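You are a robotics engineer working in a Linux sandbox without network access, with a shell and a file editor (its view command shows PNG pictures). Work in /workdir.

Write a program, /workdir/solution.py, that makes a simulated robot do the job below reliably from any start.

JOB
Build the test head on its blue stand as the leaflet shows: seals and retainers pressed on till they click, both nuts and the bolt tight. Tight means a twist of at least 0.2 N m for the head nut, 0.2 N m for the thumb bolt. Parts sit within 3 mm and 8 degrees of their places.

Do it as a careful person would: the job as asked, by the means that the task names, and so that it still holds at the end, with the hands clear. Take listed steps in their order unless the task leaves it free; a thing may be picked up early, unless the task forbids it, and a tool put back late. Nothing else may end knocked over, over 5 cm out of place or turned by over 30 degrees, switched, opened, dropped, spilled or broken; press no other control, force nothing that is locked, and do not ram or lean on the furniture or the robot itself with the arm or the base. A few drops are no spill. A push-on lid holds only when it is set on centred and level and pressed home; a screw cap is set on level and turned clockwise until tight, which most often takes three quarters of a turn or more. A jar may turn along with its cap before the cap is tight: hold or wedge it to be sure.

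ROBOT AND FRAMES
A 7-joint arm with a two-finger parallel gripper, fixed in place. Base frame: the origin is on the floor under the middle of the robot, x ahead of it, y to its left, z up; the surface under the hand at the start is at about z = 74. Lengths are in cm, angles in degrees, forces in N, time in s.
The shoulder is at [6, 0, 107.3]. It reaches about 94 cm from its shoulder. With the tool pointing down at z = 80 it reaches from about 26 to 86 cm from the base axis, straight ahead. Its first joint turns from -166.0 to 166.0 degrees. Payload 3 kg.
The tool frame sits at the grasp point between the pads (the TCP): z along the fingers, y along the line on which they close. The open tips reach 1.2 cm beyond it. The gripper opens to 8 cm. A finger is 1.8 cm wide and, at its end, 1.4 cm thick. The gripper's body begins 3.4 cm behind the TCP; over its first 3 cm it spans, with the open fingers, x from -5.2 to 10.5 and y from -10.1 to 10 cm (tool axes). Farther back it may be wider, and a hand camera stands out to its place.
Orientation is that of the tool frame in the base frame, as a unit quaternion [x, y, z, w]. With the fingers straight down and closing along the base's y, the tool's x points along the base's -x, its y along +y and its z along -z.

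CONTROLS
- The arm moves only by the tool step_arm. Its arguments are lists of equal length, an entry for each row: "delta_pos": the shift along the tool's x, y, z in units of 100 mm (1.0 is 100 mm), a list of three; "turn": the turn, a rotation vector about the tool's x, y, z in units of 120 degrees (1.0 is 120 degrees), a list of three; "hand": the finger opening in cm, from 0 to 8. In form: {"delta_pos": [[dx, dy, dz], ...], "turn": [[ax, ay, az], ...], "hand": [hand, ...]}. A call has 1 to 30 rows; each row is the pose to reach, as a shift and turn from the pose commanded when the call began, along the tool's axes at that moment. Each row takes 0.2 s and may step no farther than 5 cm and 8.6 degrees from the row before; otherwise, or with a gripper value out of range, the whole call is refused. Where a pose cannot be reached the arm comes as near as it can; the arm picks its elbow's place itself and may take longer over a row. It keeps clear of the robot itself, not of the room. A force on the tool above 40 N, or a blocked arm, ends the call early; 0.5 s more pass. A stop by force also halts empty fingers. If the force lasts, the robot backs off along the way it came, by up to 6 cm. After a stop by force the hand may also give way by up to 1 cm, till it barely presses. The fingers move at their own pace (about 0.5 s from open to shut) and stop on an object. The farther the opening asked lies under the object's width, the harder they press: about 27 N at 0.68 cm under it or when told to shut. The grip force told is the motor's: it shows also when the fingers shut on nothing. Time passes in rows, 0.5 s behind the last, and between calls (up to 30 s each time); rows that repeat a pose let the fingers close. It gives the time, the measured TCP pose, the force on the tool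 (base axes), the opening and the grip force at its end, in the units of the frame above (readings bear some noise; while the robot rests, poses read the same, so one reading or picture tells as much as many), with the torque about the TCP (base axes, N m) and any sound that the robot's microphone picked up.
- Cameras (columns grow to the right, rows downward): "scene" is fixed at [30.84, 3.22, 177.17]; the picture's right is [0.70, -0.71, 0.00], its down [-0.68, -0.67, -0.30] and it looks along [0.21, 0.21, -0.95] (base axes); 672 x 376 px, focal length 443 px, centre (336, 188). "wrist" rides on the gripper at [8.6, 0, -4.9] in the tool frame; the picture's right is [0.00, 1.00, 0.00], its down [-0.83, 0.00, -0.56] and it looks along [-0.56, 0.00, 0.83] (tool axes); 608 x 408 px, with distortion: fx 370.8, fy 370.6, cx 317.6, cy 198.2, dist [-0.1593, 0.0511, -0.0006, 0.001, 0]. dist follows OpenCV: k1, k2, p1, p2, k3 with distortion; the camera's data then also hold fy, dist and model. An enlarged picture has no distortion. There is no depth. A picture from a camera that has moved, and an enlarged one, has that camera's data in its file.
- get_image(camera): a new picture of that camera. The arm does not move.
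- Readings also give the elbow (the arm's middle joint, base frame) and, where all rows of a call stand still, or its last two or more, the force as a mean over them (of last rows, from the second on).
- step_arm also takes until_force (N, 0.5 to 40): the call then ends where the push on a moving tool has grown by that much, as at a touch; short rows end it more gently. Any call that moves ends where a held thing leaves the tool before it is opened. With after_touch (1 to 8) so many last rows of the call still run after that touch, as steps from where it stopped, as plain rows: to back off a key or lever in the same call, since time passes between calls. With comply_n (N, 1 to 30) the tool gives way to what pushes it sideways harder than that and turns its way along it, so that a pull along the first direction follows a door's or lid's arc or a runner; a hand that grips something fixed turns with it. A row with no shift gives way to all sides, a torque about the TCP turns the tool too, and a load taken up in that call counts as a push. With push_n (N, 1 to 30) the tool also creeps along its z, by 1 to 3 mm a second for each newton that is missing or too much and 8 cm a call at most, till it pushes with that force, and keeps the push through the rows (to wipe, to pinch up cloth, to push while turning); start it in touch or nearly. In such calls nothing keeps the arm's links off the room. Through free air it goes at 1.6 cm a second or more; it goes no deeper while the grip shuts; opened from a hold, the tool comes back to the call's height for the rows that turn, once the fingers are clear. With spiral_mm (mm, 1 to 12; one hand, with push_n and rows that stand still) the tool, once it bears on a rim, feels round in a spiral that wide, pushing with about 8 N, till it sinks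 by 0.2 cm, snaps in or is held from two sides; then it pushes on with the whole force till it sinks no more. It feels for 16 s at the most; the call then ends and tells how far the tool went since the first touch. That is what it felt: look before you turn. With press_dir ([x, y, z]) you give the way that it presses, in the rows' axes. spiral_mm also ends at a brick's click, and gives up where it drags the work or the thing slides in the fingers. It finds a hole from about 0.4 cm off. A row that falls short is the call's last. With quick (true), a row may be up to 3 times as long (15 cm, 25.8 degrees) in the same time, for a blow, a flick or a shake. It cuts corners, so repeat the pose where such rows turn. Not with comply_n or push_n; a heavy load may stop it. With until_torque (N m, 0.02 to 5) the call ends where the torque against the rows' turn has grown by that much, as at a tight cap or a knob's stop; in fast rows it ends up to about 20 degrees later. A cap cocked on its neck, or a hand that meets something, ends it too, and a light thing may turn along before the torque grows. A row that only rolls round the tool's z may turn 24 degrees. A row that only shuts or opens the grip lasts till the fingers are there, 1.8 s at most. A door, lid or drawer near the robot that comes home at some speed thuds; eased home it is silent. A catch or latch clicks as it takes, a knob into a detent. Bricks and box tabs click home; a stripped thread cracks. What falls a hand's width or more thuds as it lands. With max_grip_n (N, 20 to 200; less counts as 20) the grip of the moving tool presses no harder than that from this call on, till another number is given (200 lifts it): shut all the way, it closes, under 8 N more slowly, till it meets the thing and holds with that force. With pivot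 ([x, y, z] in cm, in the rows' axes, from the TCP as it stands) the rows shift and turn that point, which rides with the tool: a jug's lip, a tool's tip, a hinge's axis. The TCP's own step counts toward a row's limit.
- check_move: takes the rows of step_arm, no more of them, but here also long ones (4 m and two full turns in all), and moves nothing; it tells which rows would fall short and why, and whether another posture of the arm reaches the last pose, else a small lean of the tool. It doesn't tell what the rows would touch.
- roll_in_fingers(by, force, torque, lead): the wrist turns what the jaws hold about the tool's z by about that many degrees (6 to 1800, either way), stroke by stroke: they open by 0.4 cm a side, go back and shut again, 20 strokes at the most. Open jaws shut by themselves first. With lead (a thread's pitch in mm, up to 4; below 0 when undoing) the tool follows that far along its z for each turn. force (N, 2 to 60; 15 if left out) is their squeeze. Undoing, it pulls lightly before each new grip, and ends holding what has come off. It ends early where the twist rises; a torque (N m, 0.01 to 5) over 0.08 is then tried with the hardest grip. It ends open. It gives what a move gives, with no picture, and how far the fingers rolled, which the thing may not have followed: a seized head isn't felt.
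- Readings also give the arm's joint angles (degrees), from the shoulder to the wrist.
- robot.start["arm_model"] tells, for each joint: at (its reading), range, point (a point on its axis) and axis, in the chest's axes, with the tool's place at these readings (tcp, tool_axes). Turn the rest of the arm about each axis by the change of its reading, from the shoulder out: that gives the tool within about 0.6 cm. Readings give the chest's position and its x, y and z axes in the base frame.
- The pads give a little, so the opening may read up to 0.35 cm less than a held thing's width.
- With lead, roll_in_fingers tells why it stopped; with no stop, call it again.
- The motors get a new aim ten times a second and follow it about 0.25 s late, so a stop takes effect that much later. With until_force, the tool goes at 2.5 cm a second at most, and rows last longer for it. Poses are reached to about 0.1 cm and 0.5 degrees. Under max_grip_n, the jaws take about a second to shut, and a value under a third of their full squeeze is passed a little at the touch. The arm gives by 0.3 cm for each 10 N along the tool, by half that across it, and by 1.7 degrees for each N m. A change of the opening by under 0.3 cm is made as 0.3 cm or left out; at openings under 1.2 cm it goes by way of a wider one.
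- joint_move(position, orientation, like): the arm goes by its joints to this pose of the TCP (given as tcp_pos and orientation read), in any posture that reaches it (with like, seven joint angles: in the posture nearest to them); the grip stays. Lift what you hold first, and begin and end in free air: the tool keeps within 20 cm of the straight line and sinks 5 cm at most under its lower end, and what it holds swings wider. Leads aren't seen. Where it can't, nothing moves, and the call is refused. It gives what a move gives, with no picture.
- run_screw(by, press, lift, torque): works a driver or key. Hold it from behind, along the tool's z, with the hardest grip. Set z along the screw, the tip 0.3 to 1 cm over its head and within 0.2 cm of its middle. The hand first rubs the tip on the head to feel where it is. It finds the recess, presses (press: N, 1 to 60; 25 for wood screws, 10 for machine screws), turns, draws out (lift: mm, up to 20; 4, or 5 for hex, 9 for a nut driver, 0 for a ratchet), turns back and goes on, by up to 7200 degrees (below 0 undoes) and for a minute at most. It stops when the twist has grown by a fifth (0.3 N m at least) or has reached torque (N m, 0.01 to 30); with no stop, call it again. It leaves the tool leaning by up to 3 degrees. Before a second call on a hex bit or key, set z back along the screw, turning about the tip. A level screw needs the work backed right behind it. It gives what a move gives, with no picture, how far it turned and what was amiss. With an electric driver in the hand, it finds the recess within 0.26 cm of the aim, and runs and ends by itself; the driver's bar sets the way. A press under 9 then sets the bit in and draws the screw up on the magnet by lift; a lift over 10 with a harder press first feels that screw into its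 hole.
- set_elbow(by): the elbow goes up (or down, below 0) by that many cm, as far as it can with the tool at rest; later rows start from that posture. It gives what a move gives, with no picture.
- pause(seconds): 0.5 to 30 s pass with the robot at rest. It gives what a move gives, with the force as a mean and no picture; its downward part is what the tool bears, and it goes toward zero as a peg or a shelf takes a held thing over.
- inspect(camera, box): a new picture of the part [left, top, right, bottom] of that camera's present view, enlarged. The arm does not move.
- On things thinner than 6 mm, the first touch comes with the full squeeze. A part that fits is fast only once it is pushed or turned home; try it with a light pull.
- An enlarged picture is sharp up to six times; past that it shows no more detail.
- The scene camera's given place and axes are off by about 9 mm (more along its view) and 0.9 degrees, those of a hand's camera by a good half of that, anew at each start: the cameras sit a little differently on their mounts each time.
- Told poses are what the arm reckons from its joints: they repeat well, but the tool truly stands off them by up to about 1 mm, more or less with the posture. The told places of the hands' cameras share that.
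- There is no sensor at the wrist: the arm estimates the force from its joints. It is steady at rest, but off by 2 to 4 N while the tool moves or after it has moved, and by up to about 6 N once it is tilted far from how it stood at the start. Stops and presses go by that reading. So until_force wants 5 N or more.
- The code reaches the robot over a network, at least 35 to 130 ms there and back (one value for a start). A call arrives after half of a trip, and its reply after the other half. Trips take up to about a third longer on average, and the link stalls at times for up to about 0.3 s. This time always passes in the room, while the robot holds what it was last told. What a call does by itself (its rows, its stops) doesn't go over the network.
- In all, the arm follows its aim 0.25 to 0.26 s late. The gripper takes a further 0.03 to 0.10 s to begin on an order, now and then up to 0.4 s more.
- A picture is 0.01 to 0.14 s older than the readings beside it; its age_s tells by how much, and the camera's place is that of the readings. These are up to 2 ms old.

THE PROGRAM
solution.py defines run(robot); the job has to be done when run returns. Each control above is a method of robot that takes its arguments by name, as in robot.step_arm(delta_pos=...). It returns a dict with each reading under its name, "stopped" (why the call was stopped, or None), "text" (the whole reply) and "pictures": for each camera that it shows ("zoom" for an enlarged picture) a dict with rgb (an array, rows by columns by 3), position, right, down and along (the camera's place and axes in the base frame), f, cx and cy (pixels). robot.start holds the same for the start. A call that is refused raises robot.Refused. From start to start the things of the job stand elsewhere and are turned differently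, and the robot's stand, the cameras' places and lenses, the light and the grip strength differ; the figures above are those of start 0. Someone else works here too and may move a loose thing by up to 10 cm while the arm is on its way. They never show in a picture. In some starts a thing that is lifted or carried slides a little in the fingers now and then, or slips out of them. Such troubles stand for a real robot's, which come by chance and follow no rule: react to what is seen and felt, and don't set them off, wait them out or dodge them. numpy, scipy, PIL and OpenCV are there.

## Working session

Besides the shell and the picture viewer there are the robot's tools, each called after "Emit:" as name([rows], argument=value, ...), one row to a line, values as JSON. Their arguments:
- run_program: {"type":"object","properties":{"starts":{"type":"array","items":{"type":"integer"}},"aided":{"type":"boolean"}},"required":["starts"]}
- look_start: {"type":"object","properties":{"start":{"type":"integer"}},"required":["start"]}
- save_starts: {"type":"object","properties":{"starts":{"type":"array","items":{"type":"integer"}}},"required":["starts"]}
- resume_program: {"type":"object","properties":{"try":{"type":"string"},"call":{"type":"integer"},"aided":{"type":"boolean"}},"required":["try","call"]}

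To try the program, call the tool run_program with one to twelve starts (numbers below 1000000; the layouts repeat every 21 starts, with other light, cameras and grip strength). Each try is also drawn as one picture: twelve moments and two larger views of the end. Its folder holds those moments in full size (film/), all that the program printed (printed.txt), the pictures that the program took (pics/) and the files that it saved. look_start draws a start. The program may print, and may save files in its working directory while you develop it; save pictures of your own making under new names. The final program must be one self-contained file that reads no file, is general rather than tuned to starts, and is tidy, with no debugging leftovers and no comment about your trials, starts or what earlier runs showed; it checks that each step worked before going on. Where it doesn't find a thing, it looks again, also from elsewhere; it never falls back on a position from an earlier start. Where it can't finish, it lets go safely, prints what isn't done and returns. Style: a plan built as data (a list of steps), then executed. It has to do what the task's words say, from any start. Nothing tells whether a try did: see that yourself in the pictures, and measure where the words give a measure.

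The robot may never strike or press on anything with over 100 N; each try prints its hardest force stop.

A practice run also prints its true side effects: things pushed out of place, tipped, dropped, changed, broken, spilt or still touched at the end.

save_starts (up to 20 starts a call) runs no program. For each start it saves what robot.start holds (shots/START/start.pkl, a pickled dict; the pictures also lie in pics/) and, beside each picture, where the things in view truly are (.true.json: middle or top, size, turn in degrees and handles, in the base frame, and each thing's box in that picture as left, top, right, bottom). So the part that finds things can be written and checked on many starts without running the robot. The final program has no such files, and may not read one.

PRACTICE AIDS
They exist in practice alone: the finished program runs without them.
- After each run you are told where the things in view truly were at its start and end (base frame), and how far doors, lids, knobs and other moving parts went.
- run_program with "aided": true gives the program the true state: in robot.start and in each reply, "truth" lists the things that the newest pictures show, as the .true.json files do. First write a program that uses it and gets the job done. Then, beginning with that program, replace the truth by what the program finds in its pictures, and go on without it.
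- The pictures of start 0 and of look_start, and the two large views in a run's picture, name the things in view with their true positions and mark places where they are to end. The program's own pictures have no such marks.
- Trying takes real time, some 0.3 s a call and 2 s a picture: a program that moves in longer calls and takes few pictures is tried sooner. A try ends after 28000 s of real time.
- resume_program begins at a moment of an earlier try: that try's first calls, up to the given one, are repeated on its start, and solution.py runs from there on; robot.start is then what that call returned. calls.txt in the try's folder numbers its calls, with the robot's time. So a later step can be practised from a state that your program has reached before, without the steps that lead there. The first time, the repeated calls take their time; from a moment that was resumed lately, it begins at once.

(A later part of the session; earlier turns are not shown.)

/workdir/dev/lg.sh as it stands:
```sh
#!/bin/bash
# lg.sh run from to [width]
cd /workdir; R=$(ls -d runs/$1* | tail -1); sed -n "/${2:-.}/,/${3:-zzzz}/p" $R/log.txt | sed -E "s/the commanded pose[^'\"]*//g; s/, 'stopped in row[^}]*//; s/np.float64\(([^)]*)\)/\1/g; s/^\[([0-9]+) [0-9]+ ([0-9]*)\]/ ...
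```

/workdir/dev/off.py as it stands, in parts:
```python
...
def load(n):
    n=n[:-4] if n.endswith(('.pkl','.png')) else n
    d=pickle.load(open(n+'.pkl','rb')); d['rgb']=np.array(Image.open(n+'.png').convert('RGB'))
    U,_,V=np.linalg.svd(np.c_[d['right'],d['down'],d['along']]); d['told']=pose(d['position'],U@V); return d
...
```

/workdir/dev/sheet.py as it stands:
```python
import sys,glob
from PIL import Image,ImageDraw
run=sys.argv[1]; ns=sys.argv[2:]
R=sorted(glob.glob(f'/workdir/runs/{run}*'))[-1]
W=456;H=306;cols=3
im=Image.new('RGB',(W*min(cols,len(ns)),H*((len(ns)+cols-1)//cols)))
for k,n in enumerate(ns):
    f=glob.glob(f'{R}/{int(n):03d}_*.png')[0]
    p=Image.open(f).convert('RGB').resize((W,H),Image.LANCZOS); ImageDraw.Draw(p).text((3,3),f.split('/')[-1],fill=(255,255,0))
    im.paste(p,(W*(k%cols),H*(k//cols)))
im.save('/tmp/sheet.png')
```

Emit:
run_program(starts=[105,106,108,109,111,113,114,115,117,121,123,124], aided=true)

```text
start 105: the program ran to its end; ended at 1729 s after 768 calls; force stops 0; side effects: none; picture: runs/049_start105/film.png
truly, at the start (base frame, cm): bright intake valve middle [48.2, 47.0, 78.5], turned -76.0 degrees; black exhaust valve middle [38.1, 31.9, 78.5], turned 86.0 degrees; cylinder head middle [29.8, 47.8, 76.4], turned -42.0 degrees; spring seat middle [59.3, 6.5, 75.8], turned -49.0 degrees; valve spring middle [67.7, 1.2, 76.4], turned 168.0 degrees; lash cap middle [81.8, 24.6, 74.5], turned 159.0 degrees; spring seat middle [63.9, 10.4, 75.8], turned -49.0 degrees; valve spring middle [83.4, 1.3, 76.4], turned 88.0 degrees; lash cap middle [64.8, 15.3, 75.3], turned 152.0 degrees; rocker carrier middle [54.4, 40.0, 77.7], turned -9.0 degrees; stem seal middle [57.1, -0.4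, 74.5], turned 52.0 degrees; spring retainer middle [80.6, -4.2, 75.0], turned 41.0 degrees; head nut middle [42.3, 40.3, 74.7], turned 104.0 degrees; stem seal middle [57.6, -4.5, 74.5], turned -71.0 degrees; spring retainer middle [84.6, 28.5, 74.5], turned 60.0 degrees; head nut middle [45.9, 59.9, 74.7], turned 150.0 degrees
truly, at the end (base frame, cm): cylinder head middle [51.6, 30.4, 80.0], turned -45.0 degrees; spring seat middle [52.5, 28.2, 81.5], turned -34.0 degrees; valve spring middle [49.4, 31.2, 83.2], turned -177.0 degrees; lash cap middle [52.5, 28.3, 86.2], turned 175.0 degrees; spring seat middle [49.5, 31.2, 81.5], turned -50.0 degrees; valve spring middle [52.5, 28.2, 83.2], turned 152.0 degrees; lash cap middle [49.5, 31.2, 86.2], turned -170.0 degrees; rocker carrier middle [52.4, 31.1, 84.9], turned -45.0 degrees; spring retainer middle [52.5, 28.3, 85.0], turned 158.0 degrees; head nut middle [47.0, 35.1, 80.3], turned 76.0 degrees; spring retainer middle [49.5, 31.2, 85.0], turned 12.0 degrees; head nut middle [56.3, 25.7, 80.3], turned 53.0 degrees; thumb bolt middle [52.8, 31.6, 85.4], turned 67.0 degrees; leaflet middle [71.8, 59.1, 87.3], turned -50.0 degrees; kitting board middle [71.2, 4.9, 76.9], turned -49.0 degrees
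put cylinder head: it slipped in the fingers
put rocker carrier: the rocker carrier does not go down
put thumb bolt: it slipped in the fingers
done

start 106: the program ran to its end; ended at 1484 s after 635 calls; force stops 0; side effects: none; picture: runs/049_start106/film.png
truly, at the start (base frame, cm): bright intake valve middle [44.7, 63.6, 78.5], turned 25.0 degrees; black exhaust valve middle [63.0, 55.1, 78.5], turned -121.0 degrees; cylinder head middle [30.9, 50.6, 76.4], turned -58.0 degrees; spring seat middle [59.4, 22.6, 75.8], turned -45.0 degrees; valve spring middle [62.9, 38.1, 75.6], turned -50.0 degrees; lash cap middle [58.3, 51.6, 74.5], turned -12.0 degrees; spring seat middle [63.6, 26.9, 75.8], turned -45.0 degrees; valve spring middle [83.8, 10.3, 75.6], turned 45.0 degrees; lash cap middle [42.2, 44.3, 74.5], turned -59.0 degrees; rocker carrier middle [66.3, 48.2, 77.7], turned -92.0 degrees; stem seal middle [61.6, 7.7, 74.5], turned -27.0 degrees; spring retainer middle [87.8, 21.4, 75.3], turned -52.0 degrees; head nut middle [41.3, 32.2, 74.7], turned 44.0 degrees; stem seal middle [71.2, 23.1, 75.3], turned 7.0 degrees; spring retainer middle [67.3, 10.9, 75.3], turned 130.0 degrees; head nut middle [24.9, 77.4, 74.7], turned -121.0 degrees
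truly, at the end (base frame, cm): cylinder head middle [51.7, 44.5, 80.0], turned -45.0 degrees; spring seat middle [52.5, 42.5, 81.5], turned -51.0 degrees; valve spring middle [49.6, 45.5, 83.2], turned -93.0 degrees; lash cap middle [52.6, 42.5, 86.2], turned -162.0 degrees; spring seat middle [49.6, 45.4, 81.5], turned 9.0 degrees; valve spring middle [52.5, 42.5, 83.2], turned 105.0 degrees; lash cap middle [49.5, 45.4, 86.2], turned -67.0 degrees; rocker carrier middle [52.5, 45.3, 84.9], turned -45.0 degrees; spring retainer middle [52.5, 42.4, 85.0], turned -119.0 degrees; head nut middle [47.0, 49.2, 80.3], turned 115.0 degrees; spring retainer middle [49.5, 45.4, 85.0], turned 164.0 degrees; head nut middle [56.3, 39.9, 80.3], turned 82.0 degrees; thumb bolt middle [52.9, 45.7, 85.4], turned 116.0 degrees; leaflet middle [63.8, 74.8, 87.3], turned -42.0 degrees; kitting board middle [71.4, 22.0, 76.9], turned -45.0 degrees
done

start 108: the program ran to its end; ended at 1571 s after 695 calls; force stops 0; side effects: none; picture: runs/049_start108/film.png
truly, at the start (base frame, cm): bright intake valve middle [46.4, 30.5, 78.5], turned 100.0 degrees; black exhaust valve middle [71.6, 2.1, 78.5], turned -20.0 degrees; cylinder head middle [49.9, 21.1, 76.4], turned -155.0 degrees; spring seat middle [48.0, -21.0, 75.8], turned -90.0 degrees; valve spring middle [63.3, -45.4, 75.2], turned 3.0 degrees; lash cap middle [77.3, 11.8, 74.5], turned 139.0 degrees; spring seat middle [54.0, -21.0, 75.8], turned -90.0 degrees; lash cap middle [53.4, 12.2, 74.5], turned -84.0 degrees; rocker carrier middle [79.5, -30.6, 77.7], turned 50.0 degrees; stem seal middle [49.8, -31.3, 75.3], turned 178.0 degrees; spring retainer middle [40.0, -14.2, 74.5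], turned 42.0 degrees; head nut middle [64.0, 33.2, 74.7], turned 13.0 degrees; stem seal middle [68.4, -4.3, 74.5], turned 176.0 degrees; spring retainer middle [40.5, -34.7, 74.5], turned 39.0 degrees; head nut middle [43.1, 36.9, 74.7], turned 128.0 degrees; thumb bolt middle [45.8, -5.8, 74.9], turned -68.0 degrees
truly, at the end (base frame, cm): cylinder head middle [58.0, 0.1, 80.0], turned -90.0 degrees; spring seat middle [57.1, -2.0, 81.5], turned -40.0 degrees; valve spring middle [57.2, -2.0, 83.2], turned -85.0 degrees; lash cap middle [57.1, -2.0, 86.2], turned 129.0 degrees; spring seat middle [57.1, 2.2, 81.5], turned -41.0 degrees; valve spring middle [57.2, 2.2, 83.2], turned 134.0 degrees; lash cap middle [57.2, 2.2, 86.2], turned -148.0 degrees; rocker carrier middle [59.2, 0.1, 84.9], turned -90.0 degrees; spring retainer middle [57.1, 2.1, 85.0], turned 80.0 degrees; head nut middle [58.0, 6.6, 80.3], turned 52.0 degrees; spring retainer middle [57.1, -2.1, 85.0], turned 33.0 degrees; head nut middle [58.0, -6.6, 80.3], turned -3.0 degrees; thumb bolt middle [59.7, 0.1, 85.4], turned 134.0 degrees; leaflet middle [90.5, 2.4, 87.3], turned -87.0 degrees; kitting board middle [56.0, -30.0, 76.9], turned -90.0 degrees
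put exhaust valve spring: it slipped in the fingers
put thumb bolt: it slipped in the fingers
put thumb bolt: it slipped in the fingers
done

start 109: the program ran to its end; ended at 2406 s after 1207 calls; force stops 0; side effects: none; picture: runs/049_start109/film.png
truly, at the start (base frame, cm): bright intake valve middle [10.0, 53.3, 78.5], turned 107.0 degrees; black exhaust valve middle [54.0, 42.7, 78.5], turned 148.0 degrees; cylinder head middle [29.5, 35.4, 76.4], turned 125.0 degrees; spring seat middle [54.7, 12.3, 75.8], turned -46.0 degrees; valve spring middle [89.9, 18.5, 75.6], turned 43.0 degrees; spring seat middle [59.0, 16.5, 75.8], turned -46.0 degrees; valve spring middle [47.0, 18.8, 75.6], turned 19.0 degrees; lash cap middle [82.4, 7.7, 74.6], turned 44.0 degrees; rocker carrier middle [77.9, 24.5, 77.7], turned 74.0 degrees; stem seal middle [55.9, 22.5, 74.5], turned 132.0 degrees; spring retainer middle [66.5, -9.5, 74.5], turned 57.0 degrees; head nut middle [18.3, 57.8, 74.7], turned 6.0 degrees; stem seal middle [56.2, 2.1, 74.5], turned 114.0 degrees; spring retainer middle [78.6, 2.0, 74.5], turned -114.0 degrees; head nut middle [35.7, 53.4, 74.7], turned 77.0 degrees; thumb bolt middle [58.6, 5.9, 75.7], turned 166.0 degrees
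truly, at the end (base frame, cm): bright intake valve middle [46.0, 34.8, 81.8], turned 63.0 degrees; black exhaust valve middle [48.9, 31.9, 81.8], turned 143.0 degrees; cylinder head middle [48.1, 34.0, 80.0], turned -45.0 degrees; spring seat middle [48.8, 31.9, 81.5], turned -36.0 degrees; valve spring middle [48.8, 31.9, 83.2], turned 84.0 degrees; lash cap middle [57.2, 46.2, 74.5], turned 126.0 degrees; spring seat middle [45.9, 34.8, 81.5], turned -10.0 degrees; valve spring middle [46.0, 34.8, 83.2], turned 10.0 degrees; rocker carrier middle [77.9, 24.5, 77.7], turned 74.0 degrees; spring retainer middle [46.0, 34.8, 85.0], turned 114.0 degrees; head nut middle [43.4, 38.6, 80.3], turned 44.0 degrees; spring retainer middle [29.8, 52.3, 74.5], turned 77.0 degrees; head nut middle [52.7, 29.3, 80.3], turned -27.0 degrees; thumb bolt middle [58.3, 5.5, 75.4], turned -180.0 degrees; leaflet middle [74.6, 53.6, 87.3], turned -40.0 degrees
secure: the thumb bolt is not where it was seen
secure: the thumb bolt is not where it was seen
put exhaust spring retainer: it slipped in the fingers
put exhaust spring retainer: it slipped in the fingers
put exhaust spring retainer: no spring retainer is to be seen
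put exhaust spring retainer: no spring retainer is to be seen
put exhaust spring retainer: no spring retainer is to be seen
put exhaust spring retainer: no spring retainer is to be seen
put exhaust spring retainer: no spring retainer is to be seen
not done: put exhaust spring retainer, press exhaust spring retainer, put intake lash cap, put exhaust lash cap, recheck intake spring retainer, recheck exhaust spring retainer, put rocker carrier, put thumb bolt, tighten thumb bolt, withdraw

start 111: the program ran to its end; ended at 1450 s after 629 calls; force stops 0; side effects: none; picture: runs/049_start111/film.png
truly, at the start (base frame, cm): bright intake valve middle [33.4, 42.5, 78.5], turned -103.0 degrees; black exhaust valve middle [57.5, 38.3, 78.5], turned -153.0 degrees; cylinder head middle [27.2, 54.0, 76.4], turned 12.0 degrees; spring seat middle [59.4, 8.5, 75.8], turned -45.0 degrees; valve spring middle [57.7, 19.8, 75.6], turned -62.0 degrees; lash cap middle [43.7, 23.0, 74.5], turned 175.0 degrees; spring seat middle [63.6, 12.7, 75.8], turned -45.0 degrees; valve spring middle [84.3, 22.6, 75.6], turned 77.0 degrees; lash cap middle [38.8, 30.2, 74.5], turned -105.0 degrees; rocker carrier middle [81.6, 2.7, 78.5], turned -59.0 degrees; stem seal middle [65.6, -1.0, 75.3], turned 60.0 degrees; spring retainer middle [64.3, 33.5, 74.5], turned 57.0 degrees; head nut middle [38.7, 38.2, 74.7], turned 95.0 degrees; stem seal middle [54.4, 2.4, 74.5], turned -72.0 degrees; spring retainer middle [90.0, 13.3, 74.5], turned 101.0 degrees; head nut middle [50.0, 42.7, 74.7], turned 58.0 degrees
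truly, at the end (base frame, cm): cylinder head middle [51.6, 30.3, 80.0], turned -45.0 degrees; spring seat middle [49.4, 31.1, 81.5], turned -41.0 degrees; valve spring middle [49.4, 31.1, 83.2], turned -5.0 degrees; lash cap middle [52.5, 28.2, 86.2], turned -179.0 degrees; spring seat middle [52.5, 28.2, 81.5], turned -50.0 degrees; valve spring middle [52.5, 28.2, 83.2], turned 124.0 degrees; lash cap middle [49.5, 31.2, 86.2], turned -111.0 degrees; rocker carrier middle [52.4, 31.1, 84.9], turned -45.0 degrees; spring retainer middle [49.5, 31.2, 85.0], turned 102.0 degrees; head nut middle [56.3, 25.7, 80.3], turned -23.0 degrees; spring retainer middle [52.4, 28.3, 85.0], turned 153.0 degrees; head nut middle [47.0, 35.1, 80.3], turned -28.0 degrees; thumb bolt middle [52.8, 31.5, 85.4], turned -173.0 degrees; leaflet middle [73.6, 51.8, 87.3], turned -30.0 degrees; kitting board middle [71.4, 7.8, 76.9], turned -45.0 degrees
done

start 113: the program ran to its end; ended at 1385 s after 573 calls; force stops 0; side effects: none; picture: runs/049_start113/film.png
truly, at the start (base frame, cm): bright intake valve middle [42.8, 50.7, 78.5], turned 72.0 degrees; cylinder head middle [38.0, 28.4, 76.4], turned -44.0 degrees; spring seat middle [48.8, 19.1, 75.8], turned -45.0 degrees; valve spring middle [52.3, 32.3, 75.6], turned 69.0 degrees; lash cap middle [53.2, 40.6, 74.5], turned -25.0 degrees; spring seat middle [53.0, 23.3, 75.8], turned -45.0 degrees; valve spring middle [77.1, 5.2, 75.6], turned 65.0 degrees; lash cap middle [71.6, 1.0, 74.5], turned -30.0 degrees; rocker carrier middle [76.0, 37.5, 77.7], turned -98.0 degrees; stem seal middle [48.6, 48.1, 74.5], turned 65.0 degrees; spring retainer middle [68.1, 33.8, 74.5], turned -159.0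 degrees; head nut middle [15.4, 47.9, 74.7], turned -83.0 degrees; stem seal middle [56.1, 1.2, 74.5], turned 101.0 degrees; spring retainer middle [53.9, 13.2, 75.3], turned 177.0 degrees; head nut middle [26.7, 60.7, 74.7], turned -99.0 degrees; thumb bolt middle [62.6, 41.7, 74.9], turned 119.0 degrees
truly, at the end (base frame, cm): cylinder head middle [41.1, 41.0, 80.0], turned -45.0 degrees; spring seat middle [41.9, 38.9, 81.5], turned -55.0 degrees; valve spring middle [39.0, 41.9, 83.2], turned 74.0 degrees; lash cap middle [41.9, 38.9, 86.2], turned -25.0 degrees; spring seat middle [38.9, 41.9, 81.5], turned 8.0 degrees; valve spring middle [41.9, 39.0, 83.2], turned 158.0 degrees; lash cap middle [38.9, 41.9, 86.2], turned 29.0 degrees; rocker carrier middle [41.9, 41.8, 84.9], turned -45.0 degrees; spring retainer middle [41.9, 38.9, 85.0], turned -147.0 degrees; head nut middle [36.3, 45.7, 80.3], turned -54.0 degrees; spring retainer middle [38.9, 41.9, 85.0], turned -150.0 degrees; head nut middle [45.7, 36.3, 80.3], turned 141.0 degrees; thumb bolt middle [42.3, 42.2, 85.4], turned 50.0 degrees; leaflet middle [57.9, 72.5, 87.3], turned -49.0 degrees; kitting board middle [60.8, 18.4, 76.9], turned -45.0 degrees
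done

start 114: the program ran to its end; ended at 1392 s after 581 calls; force stops 0; side effects: none; picture: runs/049_start114/film.png
truly, at the start (base frame, cm): bright intake valve middle [17.5, 41.1, 78.5], turned 57.0 degrees; black exhaust valve middle [12.7, 58.9, 78.5], turned -165.0 degrees; cylinder head middle [31.6, 58.0, 76.4], turned -53.0 degrees; spring seat middle [35.0, 26.9, 75.8], turned -45.0 degrees; valve spring middle [43.0, 9.3, 75.6], turned -149.0 degrees; lash cap middle [43.2, 54.2, 74.5], turned 164.0 degrees; spring seat middle [39.2, 31.1, 75.8], turned -45.0 degrees; valve spring middle [54.8, 1.4, 75.6], turned -2.0 degrees; lash cap middle [59.6, 11.5, 74.5], turned 98.0 degrees; rocker carrier middle [67.9, 18.1, 77.7], turned -139.0 degrees; stem seal middle [57.1, 23.8, 75.3], turned -57.0 degrees; spring retainer middle [15.5, 34.7, 74.5], turned 94.0 degrees; head nut middle [22.8, 74.4, 74.7], turned -160.0 degrees; stem seal middle [23.0, 29.1, 74.5], turned -139.0 degrees; spring retainer middle [67.1, 30.8, 74.5], turned -4.0 degrees; head nut middle [6.8, 60.6, 74.7], turned -34.0 degrees
truly, at the end (base frame, cm): cylinder head middle [26.8, 48.1, 80.0], turned -45.0 degrees; spring seat middle [27.7, 46.0, 81.5], turned -12.0 degrees; valve spring middle [27.7, 46.0, 83.2], turned -67.0 degrees; lash cap middle [24.7, 49.0, 86.2], turned 179.0 degrees; spring seat middle [24.7, 48.9, 81.5], turned -10.0 degrees; valve spring middle [24.7, 48.9, 83.2], turned 69.0 degrees; lash cap middle [27.7, 46.0, 86.2], turned 152.0 degrees; rocker carrier middle [27.6, 48.9, 84.9], turned -45.0 degrees; spring retainer middle [27.7, 45.9, 85.0], turned 109.0 degrees; head nut middle [22.2, 52.8, 80.3], turned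 -113.0 degrees; spring retainer middle [24.7, 49.0, 85.0], turned 31.0 degrees; head nut middle [31.5, 43.4, 80.3], turned -10.0 degrees; thumb bolt middle [28.0, 49.3, 85.4], turned -168.0 degrees; leaflet middle [45.7, 74.8, 87.3], turned -50.0 degrees; kitting board middle [47.0, 26.2, 76.9], turned -45.0 degrees
done

start 115: the program ran to its end; ended at 1474 s after 612 calls; force stops 0; side effects: none; picture: runs/049_start115/film.png
truly, at the start (base frame, cm): bright intake valve middle [40.5, 58.7, 78.5], turned -162.0 degrees; black exhaust valve middle [20.0, 61.3, 78.5], turned -179.0 degrees; cylinder head middle [25.4, 42.3, 76.4], turned -69.0 degrees; spring seat middle [48.8, 19.1, 75.8], turned -45.0 degrees; valve spring middle [44.6, 12.4, 75.6], turned -116.0 degrees; lash cap middle [45.0, 48.4, 74.5], turned 67.0 degrees; spring seat middle [53.0, 23.3, 75.8], turned -45.0 degrees; valve spring middle [81.3, 35.0, 75.6], turned -8.0 degrees; lash cap middle [43.6, 52.2, 74.5], turned -143.0 degrees; rocker carrier middle [72.8, 37.8, 77.7], turned -57.0 degrees; stem seal middle [62.0, 7.1, 75.3], turned -7.0 degrees; spring retainer middle [70.6, 2.2, 74.5], turned 95.0 degrees; head nut middle [26.6, 60.2, 74.7], turned -82.0 degrees; spring retainer middle [57.0, 16.1, 75.3], turned -157.0 degrees; head nut middle [46.5, 61.7, 74.7], turned 140.0 degrees; thumb bolt middle [64.5, 11.3, 75.7], turned 113.0 degrees
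truly, at the end (base frame, cm): cylinder head middle [41.0, 41.0, 80.0], turned -45.0 degrees; spring seat middle [38.8, 41.9, 81.5], turned 9.0 degrees; valve spring middle [38.8, 41.9, 83.2], turned -62.0 degrees; lash cap middle [38.9, 41.8, 86.2], turned -101.0 degrees; spring seat middle [41.7, 38.9, 81.5], turned 0.0 degrees; valve spring middle [41.8, 38.9, 83.2], turned 122.0 degrees; lash cap middle [41.9, 38.9, 86.2], turned -115.0 degrees; rocker carrier middle [41.8, 41.8, 84.9], turned -45.0 degrees; spring retainer middle [38.9, 41.9, 85.0], turned 150.0 degrees; head nut middle [45.7, 36.3, 80.3], turned 161.0 degrees; spring retainer middle [41.8, 38.9, 85.0], turned -94.0 degrees; head nut middle [36.3, 45.7, 80.3], turned -169.0 degrees; thumb bolt middle [42.2, 42.2, 85.4], turned 73.0 degrees; leaflet middle [60.5, 68.9, 87.3], turned -48.0 degrees; kitting board middle [60.8, 18.4, 76.9], turned -45.0 degrees
put exhaust valve spring: it slipped in the fingers
done

start 117: the program ran to its end; ended at 1616 s after 681 calls; force stops 0; side effects: none; picture: runs/049_start117/film.png
truly, at the start (base frame, cm): bright intake valve middle [48.6, 55.5, 78.5], turned 84.0 degrees; black exhaust valve middle [24.0, 40.7, 78.5], turned -70.0 degrees; cylinder head middle [24.0, 82.6, 76.4], turned -116.0 degrees; spring seat middle [48.8, 26.2, 75.8], turned -45.0 degrees; valve spring middle [47.9, 15.5, 75.6], turned 166.0 degrees; lash cap middle [61.2, 30.5, 75.3], turned -87.0 degrees; spring seat middle [53.0, 30.4, 75.8], turned -45.0 degrees; valve spring middle [34.0, 39.6, 75.6], turned -94.0 degrees; rocker carrier middle [81.3, 19.4, 77.7], turned 118.0 degrees; stem seal middle [56.1, 46.4, 74.5], turned 1.0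 degrees; spring retainer middle [67.5, 2.3, 74.5], turned -8.0 degrees; head nut middle [24.7, 65.6, 74.7], turned -70.0 degrees; stem seal middle [76.7, 29.4, 74.5], turned 110.0 degrees; spring retainer middle [59.6, 25.4, 75.3], turned 142.0 degrees; head nut middle [39.5, 69.2, 74.7], turned -98.0 degrees; thumb bolt middle [74.9, 40.6, 74.9], turned -5.0 degrees
truly, at the end (base frame, cm): cylinder head middle [41.0, 48.1, 80.0], turned -45.0 degrees; spring seat middle [38.9, 48.9, 81.5], turned 0.0 degrees; valve spring middle [38.9, 48.9, 83.2], turned -141.0 degrees; lash cap middle [38.9, 48.9, 86.2], turned -61.0 degrees; spring seat middle [41.8, 45.9, 81.5], turned -1.0 degrees; valve spring middle [41.9, 45.9, 83.2], turned -49.0 degrees; lash cap middle [41.9, 45.9, 86.2], turned -39.0 degrees; rocker carrier middle [41.8, 48.8, 84.9], turned -45.0 degrees; spring retainer middle [41.9, 46.0, 85.0], turned 66.0 degrees; head nut middle [36.3, 52.8, 80.3], turned -25.0 degrees; spring retainer middle [38.9, 48.9, 85.0], turned 176.0 degrees; head nut middle [45.7, 43.4, 80.3], turned -45.0 degrees; thumb bolt middle [42.2, 49.3, 85.4], turned 180.0 degrees; leaflet middle [58.4, 75.1, 87.3], turned -38.0 degrees; kitting board middle [60.8, 25.5, 76.9], turned -45.0 degrees
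put rocker carrier: it slipped in the fingers
put rocker carrier: it slipped in the fingers
done

start 121: the program ran to its end; ended at 1489 s after 637 calls; force stops 0; side effects: none; picture: runs/049_start121/film.png
truly, at the start (base frame, cm): bright intake valve middle [39.7, 50.5, 78.5], turned 57.0 degrees; black exhaust valve middle [55.2, 47.9, 78.5], turned -106.0 degrees; cylinder head middle [25.2, 71.8, 76.4], turned 1.0 degrees; spring seat middle [55.9, 19.1, 75.8], turned -45.0 degrees; valve spring middle [56.6, 31.9, 75.6], turned 142.0 degrees; lash cap middle [34.2, 28.2, 74.5], turned 18.0 degrees; spring seat middle [60.1, 23.3, 75.8], turned -45.0 degrees; valve spring middle [87.8, 12.7, 75.6], turned -63.0 degrees; lash cap middle [64.4, 52.3, 74.5], turned -161.0 degrees; rocker carrier middle [75.7, 32.0, 75.7], turned 136.0 degrees; stem seal middle [79.7, 0.4, 74.5], turned -151.0 degrees; spring retainer middle [69.2, 24.3, 75.3], turned -176.0 degrees; head nut middle [49.9, 65.9, 74.7], turned -22.0 degrees; stem seal middle [77.5, 38.3, 74.5], turned 115.0 degrees; spring retainer middle [59.6, 9.6, 74.9], turned 24.0 degrees; head nut middle [51.5, 56.8, 74.7], turned -142.0 degrees
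truly, at the end (base frame, cm): cylinder head middle [48.0, 41.1, 80.0], turned -45.0 degrees; spring seat middle [45.9, 42.0, 81.5], turned 9.0 degrees; valve spring middle [45.9, 42.0, 83.2], turned -144.0 degrees; lash cap middle [45.9, 41.9, 86.2], turned 23.0 degrees; spring seat middle [48.9, 39.0, 81.5], turned -51.0 degrees; valve spring middle [48.8, 39.0, 83.2], turned -137.0 degrees; lash cap middle [48.9, 39.0, 86.2], turned -156.0 degrees; rocker carrier middle [48.9, 41.9, 84.9], turned -45.0 degrees; spring retainer middle [45.9, 41.9, 85.0], turned -152.0 degrees; head nut middle [52.7, 36.4, 80.3], turned -132.0 degrees; spring retainer middle [48.9, 38.9, 85.0], turned 165.0 degrees; head nut middle [43.4, 45.7, 80.3], turned -84.0 degrees; thumb bolt middle [49.2, 42.3, 85.4], turned 112.0 degrees; leaflet middle [66.4, 69.9, 87.3], turned -44.0 degrees; kitting board middle [67.9, 18.4, 76.9], turned -45.0 degrees
done

start 123: the program ran to its end; ended at 1434 s after 601 calls; force stops 0; side effects: none; picture: runs/049_start123/film.png
truly, at the start (base frame, cm): bright intake valve middle [54.9, 50.8, 78.5], turned 9.0 degrees; black exhaust valve middle [27.7, 51.2, 78.5], turned -72.0 degrees; cylinder head middle [9.1, 82.3, 76.4], turned 24.0 degrees; spring seat middle [48.8, 26.2, 75.8], turned -45.0 degrees; valve spring middle [58.2, 24.8, 76.4], turned 172.0 degrees; lash cap middle [34.1, 40.3, 74.5], turned -130.0 degrees; spring seat middle [53.0, 30.4, 75.8], turned -45.0 degrees; valve spring middle [48.8, 37.5, 75.6], turned -134.0 degrees; lash cap middle [65.6, 43.1, 74.5], turned 55.0 degrees; rocker carrier middle [77.4, 9.6, 77.7], turned -167.0 degrees; stem seal middle [75.4, 33.3, 74.5], turned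 -162.0 degrees; spring retainer middle [68.1, 30.1, 75.3], turned 48.0 degrees; head nut middle [21.8, 70.2, 74.7], turned 85.0 degrees; stem seal middle [45.1, 19.5, 74.5], turned -92.0 degrees; spring retainer middle [62.1, 22.2, 75.3], turned 34.0 degrees; head nut middle [17.5, 58.6, 74.7], turned 46.0 degrees
truly, at the end (base frame, cm): cylinder head middle [41.1, 48.1, 80.0], turned -45.0 degrees; spring seat middle [38.9, 48.9, 81.5], turned 0.0 degrees; valve spring middle [38.9, 49.0, 83.2], turned -131.0 degrees; lash cap middle [38.9, 49.0, 86.2], turned -124.0 degrees; spring seat middle [41.9, 46.0, 81.5], turned 1.0 degrees; valve spring middle [41.9, 46.0, 83.2], turned -106.0 degrees; lash cap middle [41.9, 46.0, 86.2], turned 69.0 degrees; rocker carrier middle [41.9, 48.9, 84.9], turned -45.0 degrees; spring retainer middle [41.9, 46.0, 85.0], turned 52.0 degrees; head nut middle [45.7, 43.4, 80.3], turned -33.0 degrees; spring retainer middle [38.9, 49.0, 85.0], turned 69.0 degrees; head nut middle [36.3, 52.8, 80.3], turned 80.0 degrees; thumb bolt middle [42.3, 49.3, 85.4], turned -160.0 degrees; leaflet middle [55.4, 78.0, 87.3], turned -59.0 degrees; kitting board middle [60.8, 25.5, 76.9], turned -45.0 degrees
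done

start 124: the program ran to its end; ended at 1789 s after 752 calls; force stops 0; side effects: none; picture: runs/049_start124/film.png
truly, at the start (base frame, cm): bright intake valve middle [64.8, 46.7, 78.5], turned 79.0 degrees; black exhaust valve middle [39.4, 70.7, 78.5], turned -37.0 degrees; cylinder head middle [40.5, 55.9, 76.4], turned -44.0 degrees; spring seat middle [59.4, 15.6, 75.8], turned -45.0 degrees; valve spring middle [62.1, 4.2, 75.2], turned -46.0 degrees; lash cap middle [65.4, 31.6, 74.5], turned -42.0 degrees; spring seat middle [63.6, 19.8, 75.8], turned -45.0 degrees; valve spring middle [48.4, 29.4, 75.6], turned 38.0 degrees; lash cap middle [44.6, 18.0, 74.5], turned -84.0 degrees; rocker carrier middle [87.0, -0.4, 77.7], turned -153.0 degrees; stem seal middle [65.9, 14.3, 75.3], turned -179.0 degrees; spring retainer middle [85.5, 32.3, 74.5], turned 3.0 degrees; head nut middle [57.2, 43.4, 74.7], turned 132.0 degrees; stem seal middle [89.8, 23.8, 74.5], turned -42.0 degrees; spring retainer middle [65.2, -3.7, 74.5], turned 141.0 degrees; head nut middle [36.9, 39.5, 74.7], turned 6.0 degrees
truly, at the end (base frame, cm): cylinder head middle [51.7, 37.5, 80.0], turned -45.0 degrees; spring seat middle [49.5, 38.3, 81.5], turned 4.0 degrees; valve spring middle [49.5, 38.4, 83.2], turned -76.0 degrees; lash cap middle [52.5, 35.4, 86.2], turned -36.0 degrees; spring seat middle [52.4, 35.4, 81.5], turned -52.0 degrees; valve spring middle [52.5, 35.4, 83.2], turned 11.0 degrees; lash cap middle [49.6, 38.4, 86.2], turned -69.0 degrees; rocker carrier middle [52.5, 38.3, 84.9], turned -45.0 degrees; spring retainer middle [52.5, 35.4, 85.0], turned 115.0 degrees; head nut middle [56.3, 32.8, 80.3], turned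 17.0 degrees; spring retainer middle [49.5, 38.4, 85.0], turned -174.0 degrees; head nut middle [47.0, 42.1, 80.3], turned 76.0 degrees; thumb bolt middle [52.9, 38.7, 85.4], turned -165.0 degrees; leaflet middle [71.6, 64.8, 87.3], turned -54.0 degrees; kitting board middle [71.4, 14.8, 76.9], turned -45.0 degrees
put intake stem seal: it slipped in the fingers
put intake valve spring: it slipped in the fingers
done
```

```bash
cd /workdir; dev/lg.sh 049_start109 "===== put exhaust spring retainer 0" "===== put exhaust spring retainer 3" 160 | head -60; dev/lg.sh 049_start109 "survey" "===== put intake valve 0" 190 | head -30
```

```text
485 166 ===== put exhaust spring retainer 0
488 168 measure spring retainer .61 [.11 .07 -.01] lean 0 | err [-.09 .11 .01] t0
490 169 measure spring retainer .54 [.02 -.01 -.01] lean 0 | err [-.07 .1 -.] t0
492 169 at grasp [.04 -.04 .02] [.7 .7 3.] tilt 0 None
493 169 gripped spring retainer 2.37 [.4 .8 2.6]
495 169 >> step_arm {'stopped': 'row 5: the held thing left the tool'}
495 169 TROUBLE it slipped in the fingers
497 169 ===== put exhaust spring retainer 1
499 170 drift .60 [.04 .03 -.05]
499 170 on axis spring retainer .28 .25 [-.02 .01 -.21] lean 1.9 | err [2.8 -2.82 -.3] t0
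501 171 drift .63 [.01 . -.01]
501 171 on axis spring retainer .24 .21 [.01 -.03 .07] lean 1.3 | err [2.79 -2.89 .02] t0
503 172 drift .61 [-.01 -.02 -.04]
503 172 on axis spring retainer .25 .22 [.03 -.01 .07] lean .5 | err [2.79 -2.92 -.02] t0
509 175 tell [79.42 4.4] retainer .36/88 cap .26/180 bolt .34/180
511 177 tell [91.12 39.5] retainer .23/69 cap .30/89 bolt .24/83
514 179 measure spring retainer .40 [.39 -.2 -.84] lean 85 | err [-.06 .12 .04] t90
516 181 tell [79.14 4.22] cap .22/180 bolt .37/96
518 182 measure spring retainer .46 [.02 -.02 .09] lean 90 | err [-.03 .09 .08] t90
520 182 at grasp [-. -.04 -.05] [.9 -1.4 2.8] tilt 24 0
521 182 gripped spring retainer 1.02 [. -.3 2.6]
527 182 set down spring retainer [36.11 54.02 75.33] lean 90 [-.3 -.3 .8]
533 184 measure spring retainer .48 [-.86 1.15 -.1] lean 90 | err [-.3 .37 .03] t90
535 186 tell [35.7 54.27] cap .22/90 bolt .26/87
537 187 measure spring retainer .47 [.66 -1.14 .04] lean 89 | err [-.08 .14 .08] t90
540 188 measure spring retainer .56 [-.05 -.07 -.04] lean 90 | err [-.14 .06 .02] t90
542 188 at grasp [-.02 .03 .01] [-1.4 2. .9] tilt 48 -30
543 188 gripped spring retainer 2.38 [-1.7 2.7 .7]
545 188 >> step_arm {'stopped': 'row 20: the held thing left the tool'}
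545 188 TROUBLE it slipped in the fingers
547 188 ===== put exhaust spring retainer 2
552 191 tell [29.51 52.51] retainer .54/180 cap .30/54 bolt .75/180
562 196 tell [44.72 40.8] retainer .18/94
563 197 tell [40.34 35.36] retainer .07/120
564 198 tell [41.58 36.96] retainer .06/33
565 199 tell [50.45 28.38] retainer .03/125
566 200 tell [39.32 36.41] retainer .08/69
567 201 tell [42.76 44.73] retainer .03/88
575 206 tell [60.56 8.66] retainer .35/94 cap .29/92 bolt .52/81
586 212 tell [49.63 41.48] retainer .04/94
587 213 tell [48.08 40.37] retainer .07/90
588 214 tell [55.37 33.09] retainer .06/124
589 215 tell [53.25 35.27] retainer .06/90
590 216 tell [49.15 39.38] retainer .06/94
591 217 tell [50.27 38.16] retainer .03/89
595 220 tell [60.37 9.11] retainer .33/88 cap .29/180 bolt .48/83
597 222 tell [82.58 7.52] retainer .17/151 cap .58/88 bolt .15/180
612 229 tell [44.78 40.15] retainer .06/100
613 230 tell [50.55 27.74] retainer .03/84
614 231 tell [54.66 30.89] retainer .04/115
615 232 tell [51.13 26.49] retainer .08/86
616 233 tell [49.03 26.57] retainer .04/63
617 234 tell [50.04 25.3] retainer .07/90
623 237 tell [67.03 70.22] retainer .10/29 cap .23/89 bolt .13/180
625 239 tell [63.65 72.61] retainer .11/59 cap .27/180 bolt .14/89
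627 241 tell [68.78 69.41] retainer .10/49 cap .21/89 bolt .10/82
639 248 tell [44.67 40.9] retainer .07/44
640 249 tell [40.09 35.63] retainer .09/94
641 250 tell [41.9 43.99] retainer .03/67
642 251 tell [50.66 28.04] retainer .03/126
58 042 survey ['bolt .42', 'bolt .55', 'cap .51', 'cap .69', 'carrier .72', 'head .69', 'nut .43', 'nut .52', 'retainer .51', 'seal .67', 'seal .81', 'seat .79', 'seat .80', 'spring .71', 's
59 042 SAVED s01 call 59
59 042 ===== secure 0
62 044 measure thumb bolt .21 [-.21 -.2 -.01] lean 179 
62 044 missed thumb bolt [53.87 42.65 78.98]
64 046 tell [53.7 42.6] retainer .34/0 cap .16/89 valve .51/0 valve .16/94 bolt .25/93 seat .17/0
64 046 TROUBLE the thumb bolt is not where it was seen
66 046 ===== secure 1
69 047 board .69 .83 [.23 .04 -.3]
70 048 measure thumb bolt .30 [.16 -.09 -.02] lean 180 | err [7.77 -15.29 3.26] t85
72 050 tell [66.38 -9.39] retainer .66/0 cap .21/92 valve .21/93 valve .28/98 seat .27/92
72 050 missed thumb bolt [66.37 -9.39 78.96]
72 050 TROUBLE the thumb bolt is not where it was seen
74 050 ===== secure 2
87 056 tell [44.77 39.71] bolt .11/180
88 057 tell [44.78 38.35] bolt .12/180
89 058 tell [44.68 41.1] bolt .25/126
90 059 tell [44.7 37.02] bolt .12/64
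91 060 tell [48.85 29.1] bolt .12/75
92 061 tell [39.37 36.29] bolt .15/93
102 067 tell [60.27 10.69] retainer .31/87 cap .21/90 valve .24/0 valve .15/99 bolt .38/85 seat .16/91
105 068 board .47 .76 [.16 -.15 -.19]
106 069 measure thumb bolt .38 [5.75 7.35 9.49] lean 180 | err [2.27 3.67 4.05] t85
108 071 tell [60.87 9.57] retainer .38/88 cap .28/101 valve .30/109 valve .38/95 seat .19/90
110 073 tell [57.85 4.03] retainer .22/115 cap .37/66 valve .27/93 valve .38/95 bolt .15/91 seat .15/94
110 073 secure 179.96078350262093 [.8 .8 .8 .8 .8 .8 .8 .8 .8 .8 .8 .8]
111 073 SAVED s02 call 111
111 073 ===== put intake valve 0
```

```bash
cd /workdir && python3 dev/sheet.py 049_start109 190 191 68 69 206 44; dev/lg.sh 049_start109 "board" "survey" 190 | grep -n "bolt\|survey" | cut -c1-170
```

```text
9:29 018 tell [59.08 16.65] retainer .28/180 cap .63/180 valve .12/96 valve .37/99 bolt .29/180 seat .80/0
10:31 020 tell [66.34 -9.47] retainer .47/0 cap .14/121 valve .29/99 valve .21/0 bolt .42/180 seat .33/93
11:33 022 tell [60.5 9.53] retainer .40/90 cap .32/160 valve .42/96 valve .38/94 bolt .51/89 seat .17/92
12:35 024 tell [77.9 2.87] retainer .51/0 cap .22/95 valve .19/0 valve .25/0 bolt .41/180 seat .32/88
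13:39 027 tell [82.28 7.92] retainer .22/49 cap .51/91 valve .18/96 valve .25/99 bolt .20/86 seat .14/94
15:44 031 tell [53.9 42.9] retainer .31/180 cap .18/111 valve .52/0 valve .27/0 bolt .55/180 seat .18/0
16:46 033 tell [57.13 46.63] retainer .18/94 cap .69/0 valve .07/0 valve .22/103 bolt .17/180 seat .11/0
19:54 039 tell [10.69 53.33] retainer .20/92 cap .31/180 valve .24/0 valve .53/0 bolt .35/180 seat .12/92
22:58 042 survey ['bolt .42', 'bolt .55', 'cap .51', 'cap .69', 'carrier .72', 'head .69', 'nut .43', 'nut .52', 'retainer .51', 'seal .67', 'seal .81', 'seat .79', 'seat
24:70 048 measure thumb bolt .30 [.16 -.09 -.02] lean 180 | err [7.77 -15.29 3.26] t85
26:72 050 missed thumb bolt [66.37 -9.39 78.96]
27:72 050 TROUBLE the thumb bolt is not where it was seen
29:87 056 tell [44.77 39.71] bolt .11/180
30:88 057 tell [44.78 38.35] bolt .12/180
31:89 058 tell [44.68 41.1] bolt .25/126
32:90 059 tell [44.7 37.02] bolt .12/64
33:91 060 tell [48.85 29.1] bolt .12/75
34:92 061 tell [39.37 36.29] bolt .15/93
35:102 067 tell [60.27 10.69] retainer .31/87 cap .21/90 valve .24/0 valve .15/99 bolt .38/85 seat .16/91
37:106 069 measure thumb bolt .38 [5.75 7.35 9.49] lean 180 | err [2.27 3.67 4.05] t85
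39:110 073 tell [57.85 4.03] retainer .22/115 cap .37/66 valve .27/93 valve .38/95 bolt .15/91 seat .15/94
44:117 077 tell [9.85 53.34] retainer .23/85 cap .32/180 valve .31/0 bolt .31/88 seat .15/88
56:137 084 tell [53.88 42.73] retainer .32/0 cap .18/180 bolt .28/88 seat .17/0
143:306 123 tell [57.94 4.88] retainer .19/62 cap .36/60 bolt .15/84 seat .23/118
168:342 135 tell [58.83 15.87] retainer .15/44 cap .37/0 bolt .14/94
227:421 154 tell [90.75 39.29] retainer .16/71 cap .22/101 bolt .24/92
275:509 175 tell [79.42 4.4] retainer .36/88 cap .26/180 bolt .34/180
276:511 177 tell [91.12 39.5] retainer .23/69 cap .30/89 bolt .24/83
278:516 181 tell [79.14 4.22] cap .22/180 bolt .37/96
284:535 186 tell [35.7 54.27] cap .22/90 bolt .26/87
292:552 191 tell [29.51 52.51] retainer .54/180 cap .30/54 bolt .75/180
299:575 206 tell [60.56 8.66] retainer .35/94 cap .29/92 bolt .52/81
306:595 220 tell [60.37 9.11] retainer .33/88 cap .29/180 bolt .48/83
307:597 222 tell [82.58 7.52] retainer .17/151 cap .58/88 bolt .15/180
314:623 237 tell [67.03 70.22] retainer .10/29 cap .23/89 bolt .13/180
315:625 239 tell [63.65 72.61] retainer .11/59 cap .27/180 bolt .14/89
316:627 241 tell [68.78 69.41] retainer .10/49 cap .21/89 bolt .10/82
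323:648 256 tell [91.05 39.92] retainer .22/49 cap .31/88 bolt .24/85
324:666 265 tell [60.29 8.81] retainer .34/85 cap .26/81 bolt .49/81
325:681 273 tell [60.46 8.66] retainer .35/92 cap .41/180 bolt .50/81
340:727 302 tell [60.31 9.12] retainer .36/86 cap .29/180 bolt .51/81
347:750 317 tell [65.06 72.45] retainer .17/48 cap .24/89 bolt .14/84
348:752 319 tell [55.02 62.82] retainer .20/94 cap .22/180 bolt .19/180
349:754 321 tell [68.42 69.91] retainer .11/50 cap .21/127 bolt .13/180
350:756 323 tell [66.81 71.31] retainer .10/49 cap .20/92 bolt .13/85
351:758 325 tell [62.47 70.79] retainer .09/28 cap .00/0 bolt .13/83
352:760 327 tell [68.94 68.24] retainer .09/150 cap .25/85 bolt .11/75
353:768 332 tell [57.74 16.83] retainer .25/56 cap .57/73 bolt .62/87
354:770 333 missed thumb bolt [62.5 16.29 76.15]
361:783 344 tell [93.09 41.99] retainer .15/46 cap .24/125 bolt .20/88
362:791 349 tell [28.95 46.79] retainer .00/0 cap .00/0 bolt .00/0
363:803 355 tell [60.15 8.71] retainer .35/94 cap .27/81 bolt .53/81
364:818 363 tell [60.45 8.69] retainer .35/92 cap .40/180 bolt .50/81
379:864 392 tell [60.33 9.02] retainer .35/91 cap .28/180 bolt .48/84
386:887 407 tell [65.29 72.11] retainer .15/48 cap .21/126 bolt .13/88
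387:889 409 tell [62.62 71.29] retainer .12/88 cap .16/94 bolt .13/83
388:891 411 tell [69.67 68.9] retainer .09/49 cap .21/89 bolt .11/83
389:893 413 tell [56.2 63.59] retainer .14/0 cap .09/180 bolt .15/180
390:895 415 tell [54.58 62.35] retainer .19/89 cap .25/180 bolt .23/92
391:897 417 tell [59.05 67.74] retainer .06/94 cap .07/29 bolt .11/83
398:934 439 tell [60.18 8.73] retainer .36/85 cap .28/89 bolt .49/81
399:949 447 tell [60.52 8.69] retainer .34/91 cap .42/93 bolt .48/81
414:995 476 tell [60.37 9.08] retainer .36/90 cap .28/180 bolt .51/81
421:1018 491 tell [66.38 71.09] retainer .12/49 cap .21/103 bolt .13/88
422:1020 493 tell [55.16 62.58] retainer .21/88 cap .25/180 bolt .24/180
423:1022 495 tell [68.79 68.69] retainer .09/48 cap .15/39 bolt .10/83
430:1059 517 tell [60.21 8.81] retainer .37/93 cap .29/89 bolt .48/81
431:1074 525 tell [60.45 8.78] retainer .37/92 cap .40/180 bolt .48/82
446:1120 554 tell [60.33 9.05] retainer .36/89 cap .28/180 bolt .51/81
453:1143 569 tell [64.34 71.95] retainer .12/91 cap .22/98 bolt .13/83
454:1145 571 tell [67. 69.88] retainer .11/48 cap .25/87 bolt .12/180
455:1147 573 tell [54.58 62.49] retainer .18/91 cap .23/93 bolt .19/87
462:1168 588 tell [92.04 40.84] retainer .18/85 cap .31/180 bolt .19/86
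463:1170 590 tell [90.45 38.86] retainer .24/50 cap .25/97 bolt .22/85
464:1188 599 tell [60.25 8.83] retainer .38/93 cap .26/80 bolt .53/81
465:1203 607 tell [60.6 8.64] retainer .34/91 cap .43/95 bolt .49/81
```

View /tmp/sheet.png

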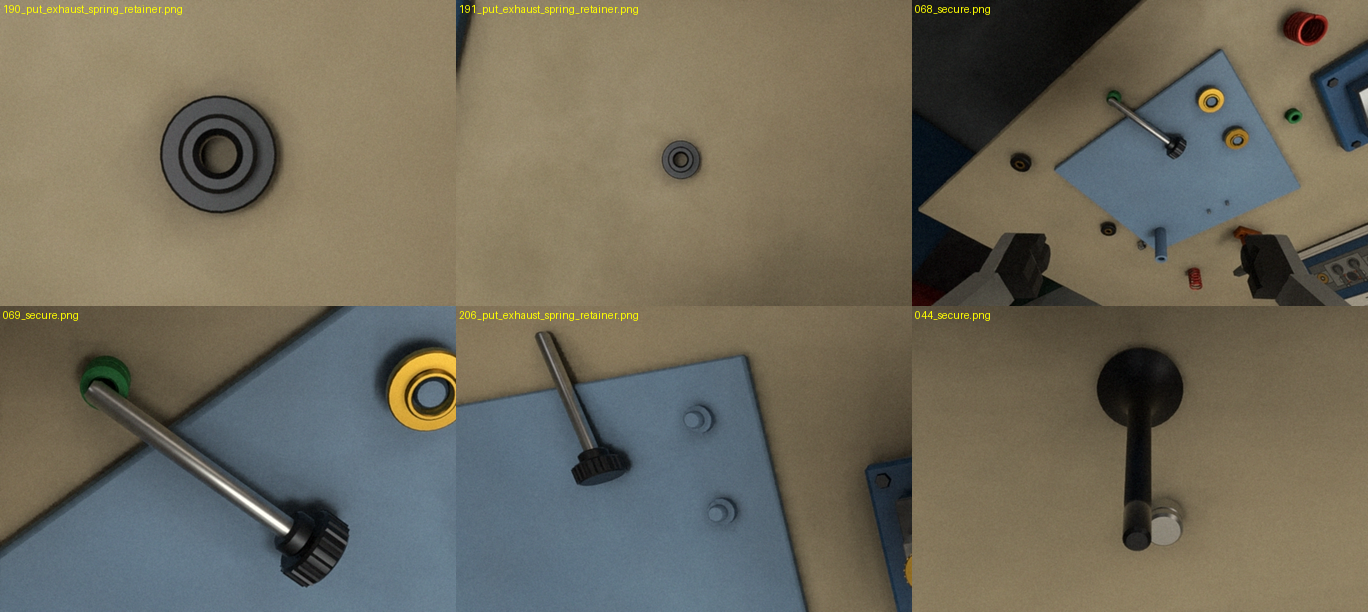

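```bash
cd /workdir && python3 - <<'EOF'
import glob,json,collections
C=collections.defaultdict(list)
for f in sorted(glob.glob('runs/029_*/parts.json')+glob.glob('runs/030_*/parts.json')):
    for t in json.load(open(f)):
        if 'bolt' in t['name'] or 'valve' in t['name'] and 'spring' not in t['name'] or 'carrier' in t['name']: C[t['name']].append((int(f.split('start')[1].split('/')[0])%21,t['tilt']))
for k,v in C.items(): print(k,sorted(v))
EOF
grep -h "measure thumb bolt" runs/04[0-9]*/log.txt | awk '{for(i=1;i<=NF;i++) if($i=="lean") print int($(i+1)/20)*20}' | sort -n | uniq -c;  grep -h "measure thumb bolt.*lean 1[78]" runs/04[0-9]*/log.txt | cut -c1-120; dev/lg.sh 049_start105 "===== put rocker carrier 0" "===== put thumb bolt 0" 150
```

```text
bright intake valve [(0, 0), (1, 0), (2, 0), (3, 0), (4, 0), (5, 0), (6, 0), (7, 0), (10, 0), (12, 0), (13, 0), (14, 0), (15, 0), (16, 0), (17, 0), (19, 0)]
black exhaust valve [(0, 0), (1, 0), (2, 0), (3, 0), (4, 0), (5, 0), (6, 0), (7, 0), (10, 0), (12, 0), (13, 0), (14, 0), (15, 0), (16, 0), (17, 0), (19, 0)]
rocker carrier [(0, 0), (1, 0), (2, 0), (3, 0), (4, 0), (5, 0), (6, 0), (7, 0), (10, 0), (12, 0), (13, 0), (14, 0), (15, 0), (16, 70), (17, 0), (19, 0)]
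thumb bolt [(3, 84), (5, 83), (13, 84), (15, 79)]
     13 60
    314 80
      1 160
      7 180
[68 125 048] measure thumb bolt 0.42 [ 4.5  -8.35  9.76] lean 180 
[103 177 076] measure thumb bolt 0.35 [ 4.82 -7.46  7.59] lean 180 
[64 110 044] measure thumb bolt 0.42 [ 4.49 -8.39  9.7 ] lean 180 
[70 137 046] measure thumb bolt 0.42 [ 4.4  -8.44  9.77] lean 180 
[59 115 041] measure thumb bolt 0.32 [4.48 8.19 8.97] lean 180 | err [2.29 3.74 4.05] t85
[62 132 044] measure thumb bolt 0.21 [-0.21 -0.2  -0.01] lean 179 
[70 146 048] measure thumb bolt 0.30 [ 0.16 -0.09 -0.02] lean 180 | err [  7.77 -15.29   3.26] t85
[106 226 069] measure thumb bolt 0.38 [5.75 7.35 9.49] lean 180 | err [2.27 3.67 4.05] t85
599 194 ===== put rocker carrier 0
602 196 measure rocker carrier .59 [-.02 .04 -.] lean 0 | err [.02 -.03 .05] t0
604 197 measure rocker carrier .51 [-.01 -.01 -.02] lean 0 | err [.01 -.04 .03] t0
606 197 at grasp [-.01 .03 -.07] [-.4 -.6 .4] tilt 0 None
607 197 gripped rocker carrier 2.0 [-.2 -.8 .5]
610 198 held rocker carrier .30 .34 .35 slid .76 [.42 -.06 .64] [-.42 -8.96 .] | err [.06 -.13 .71] t0
610 198 drift .56 [.05 -.03 -.03]
612 198 >> step_arm {'stopped': 'row 4: FORCE'}
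612 198 down [-.03 -. 1.87] [.3 -.8 -.3]
614 199 held rocker carrier .34 .37 .35 slid .07 [.04 -.04 .05] [.48 6.86 -.34] | err [-.26 .08 .69] t9
614 199 drift .61 [.05 -.01 -.04]
616 199 >> step_arm {'stopped': 'row 8: FORCE'}
616 199 down [-.12 -.03 .81] [-.4 .2 -.8]
618 200 held rocker carrier .35 .36 .39 slid .07 [-.04 .05 -.03] [-.42 -3.29 -1.35] | err [-.05 -.1 .58] t4
618 200 drift .56 [.05 -.05 -.04]
620 200 >> step_arm {'stopped': 'row 5: FORCE'}
620 200 down [.08 .07 1.75] [-.6 -.2 .9]
621 200 TROUBLE the rocker carrier does not go down
625 200 >> step_arm {'stopped': 'row 4: FORCE'}
626 200 set down rocker carrier [37.07 47.95 78.55] lean 1 [.3 .5 -1.7]
631 201 drift .58 [.07 .04 -.03]
631 201 on axis lash cap .80 .82 [.01 .01 .02] lean 1.4 | err [.07 -.01 .01] t0
633 202 drift .56 [.04 .02 -.]
633 202 on axis lash cap .82 .82 [.04 -. .03] lean 1.4 | err [.04 -.1 .04] t0
633 202 ===== put rocker carrier 1
635 203 drift .63 [.04 .01 -.01]
635 203 on axis rocker carrier .10 .12 [-.02 -.02 -.11] lean 1.6 | err [15.73 -15.71 7.11] t0
637 204 drift .61 [.05 .02 -.02]
637 204 on axis rocker carrier .00 .00 [.01 . .1] lean .7 | err [15.87 -15.78 7.31] t0
639 205 drift .64 [-.03 .06 -.05]
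639 205 on axis rocker carrier .13 .14 [-. .05 -.38] lean .4 | err [15.81 -15.68 6.8] t0
642 207 measure rocker carrier .59 [-.41 -1.04 .02] lean 0 | err [-.01 -.04 .06] t0
644 208 measure rocker carrier .53 [. -. -.03] lean 0 | err [-.01 -.04 .02] t0
646 208 at grasp [.02 .03 .07] [-.4 1. .] tilt 0 None
647 208 gripped rocker carrier 2.0 [.2 .9 -.3]
650 209 held rocker carrier .67 .67 .49 slid .05 [-.05 -.02 -.01] [.33 -.22 -.24] | err [-.04 .01 .06] t1
650 209 drift .56 [.05 -.01 -.04]
652 209 down [-.02 -.01 .06] [-2.4 -1.3 3.1]
655 210 drift .62 [.05 -.03 -.04]
655 210 on axis rocker carrier .72 .60 [.02 -.03 .01] lean .1 | err [.05 -.13 .] t0
656 210 SAVED s27 call 656
656 210 ===== put thumb bolt 0
```

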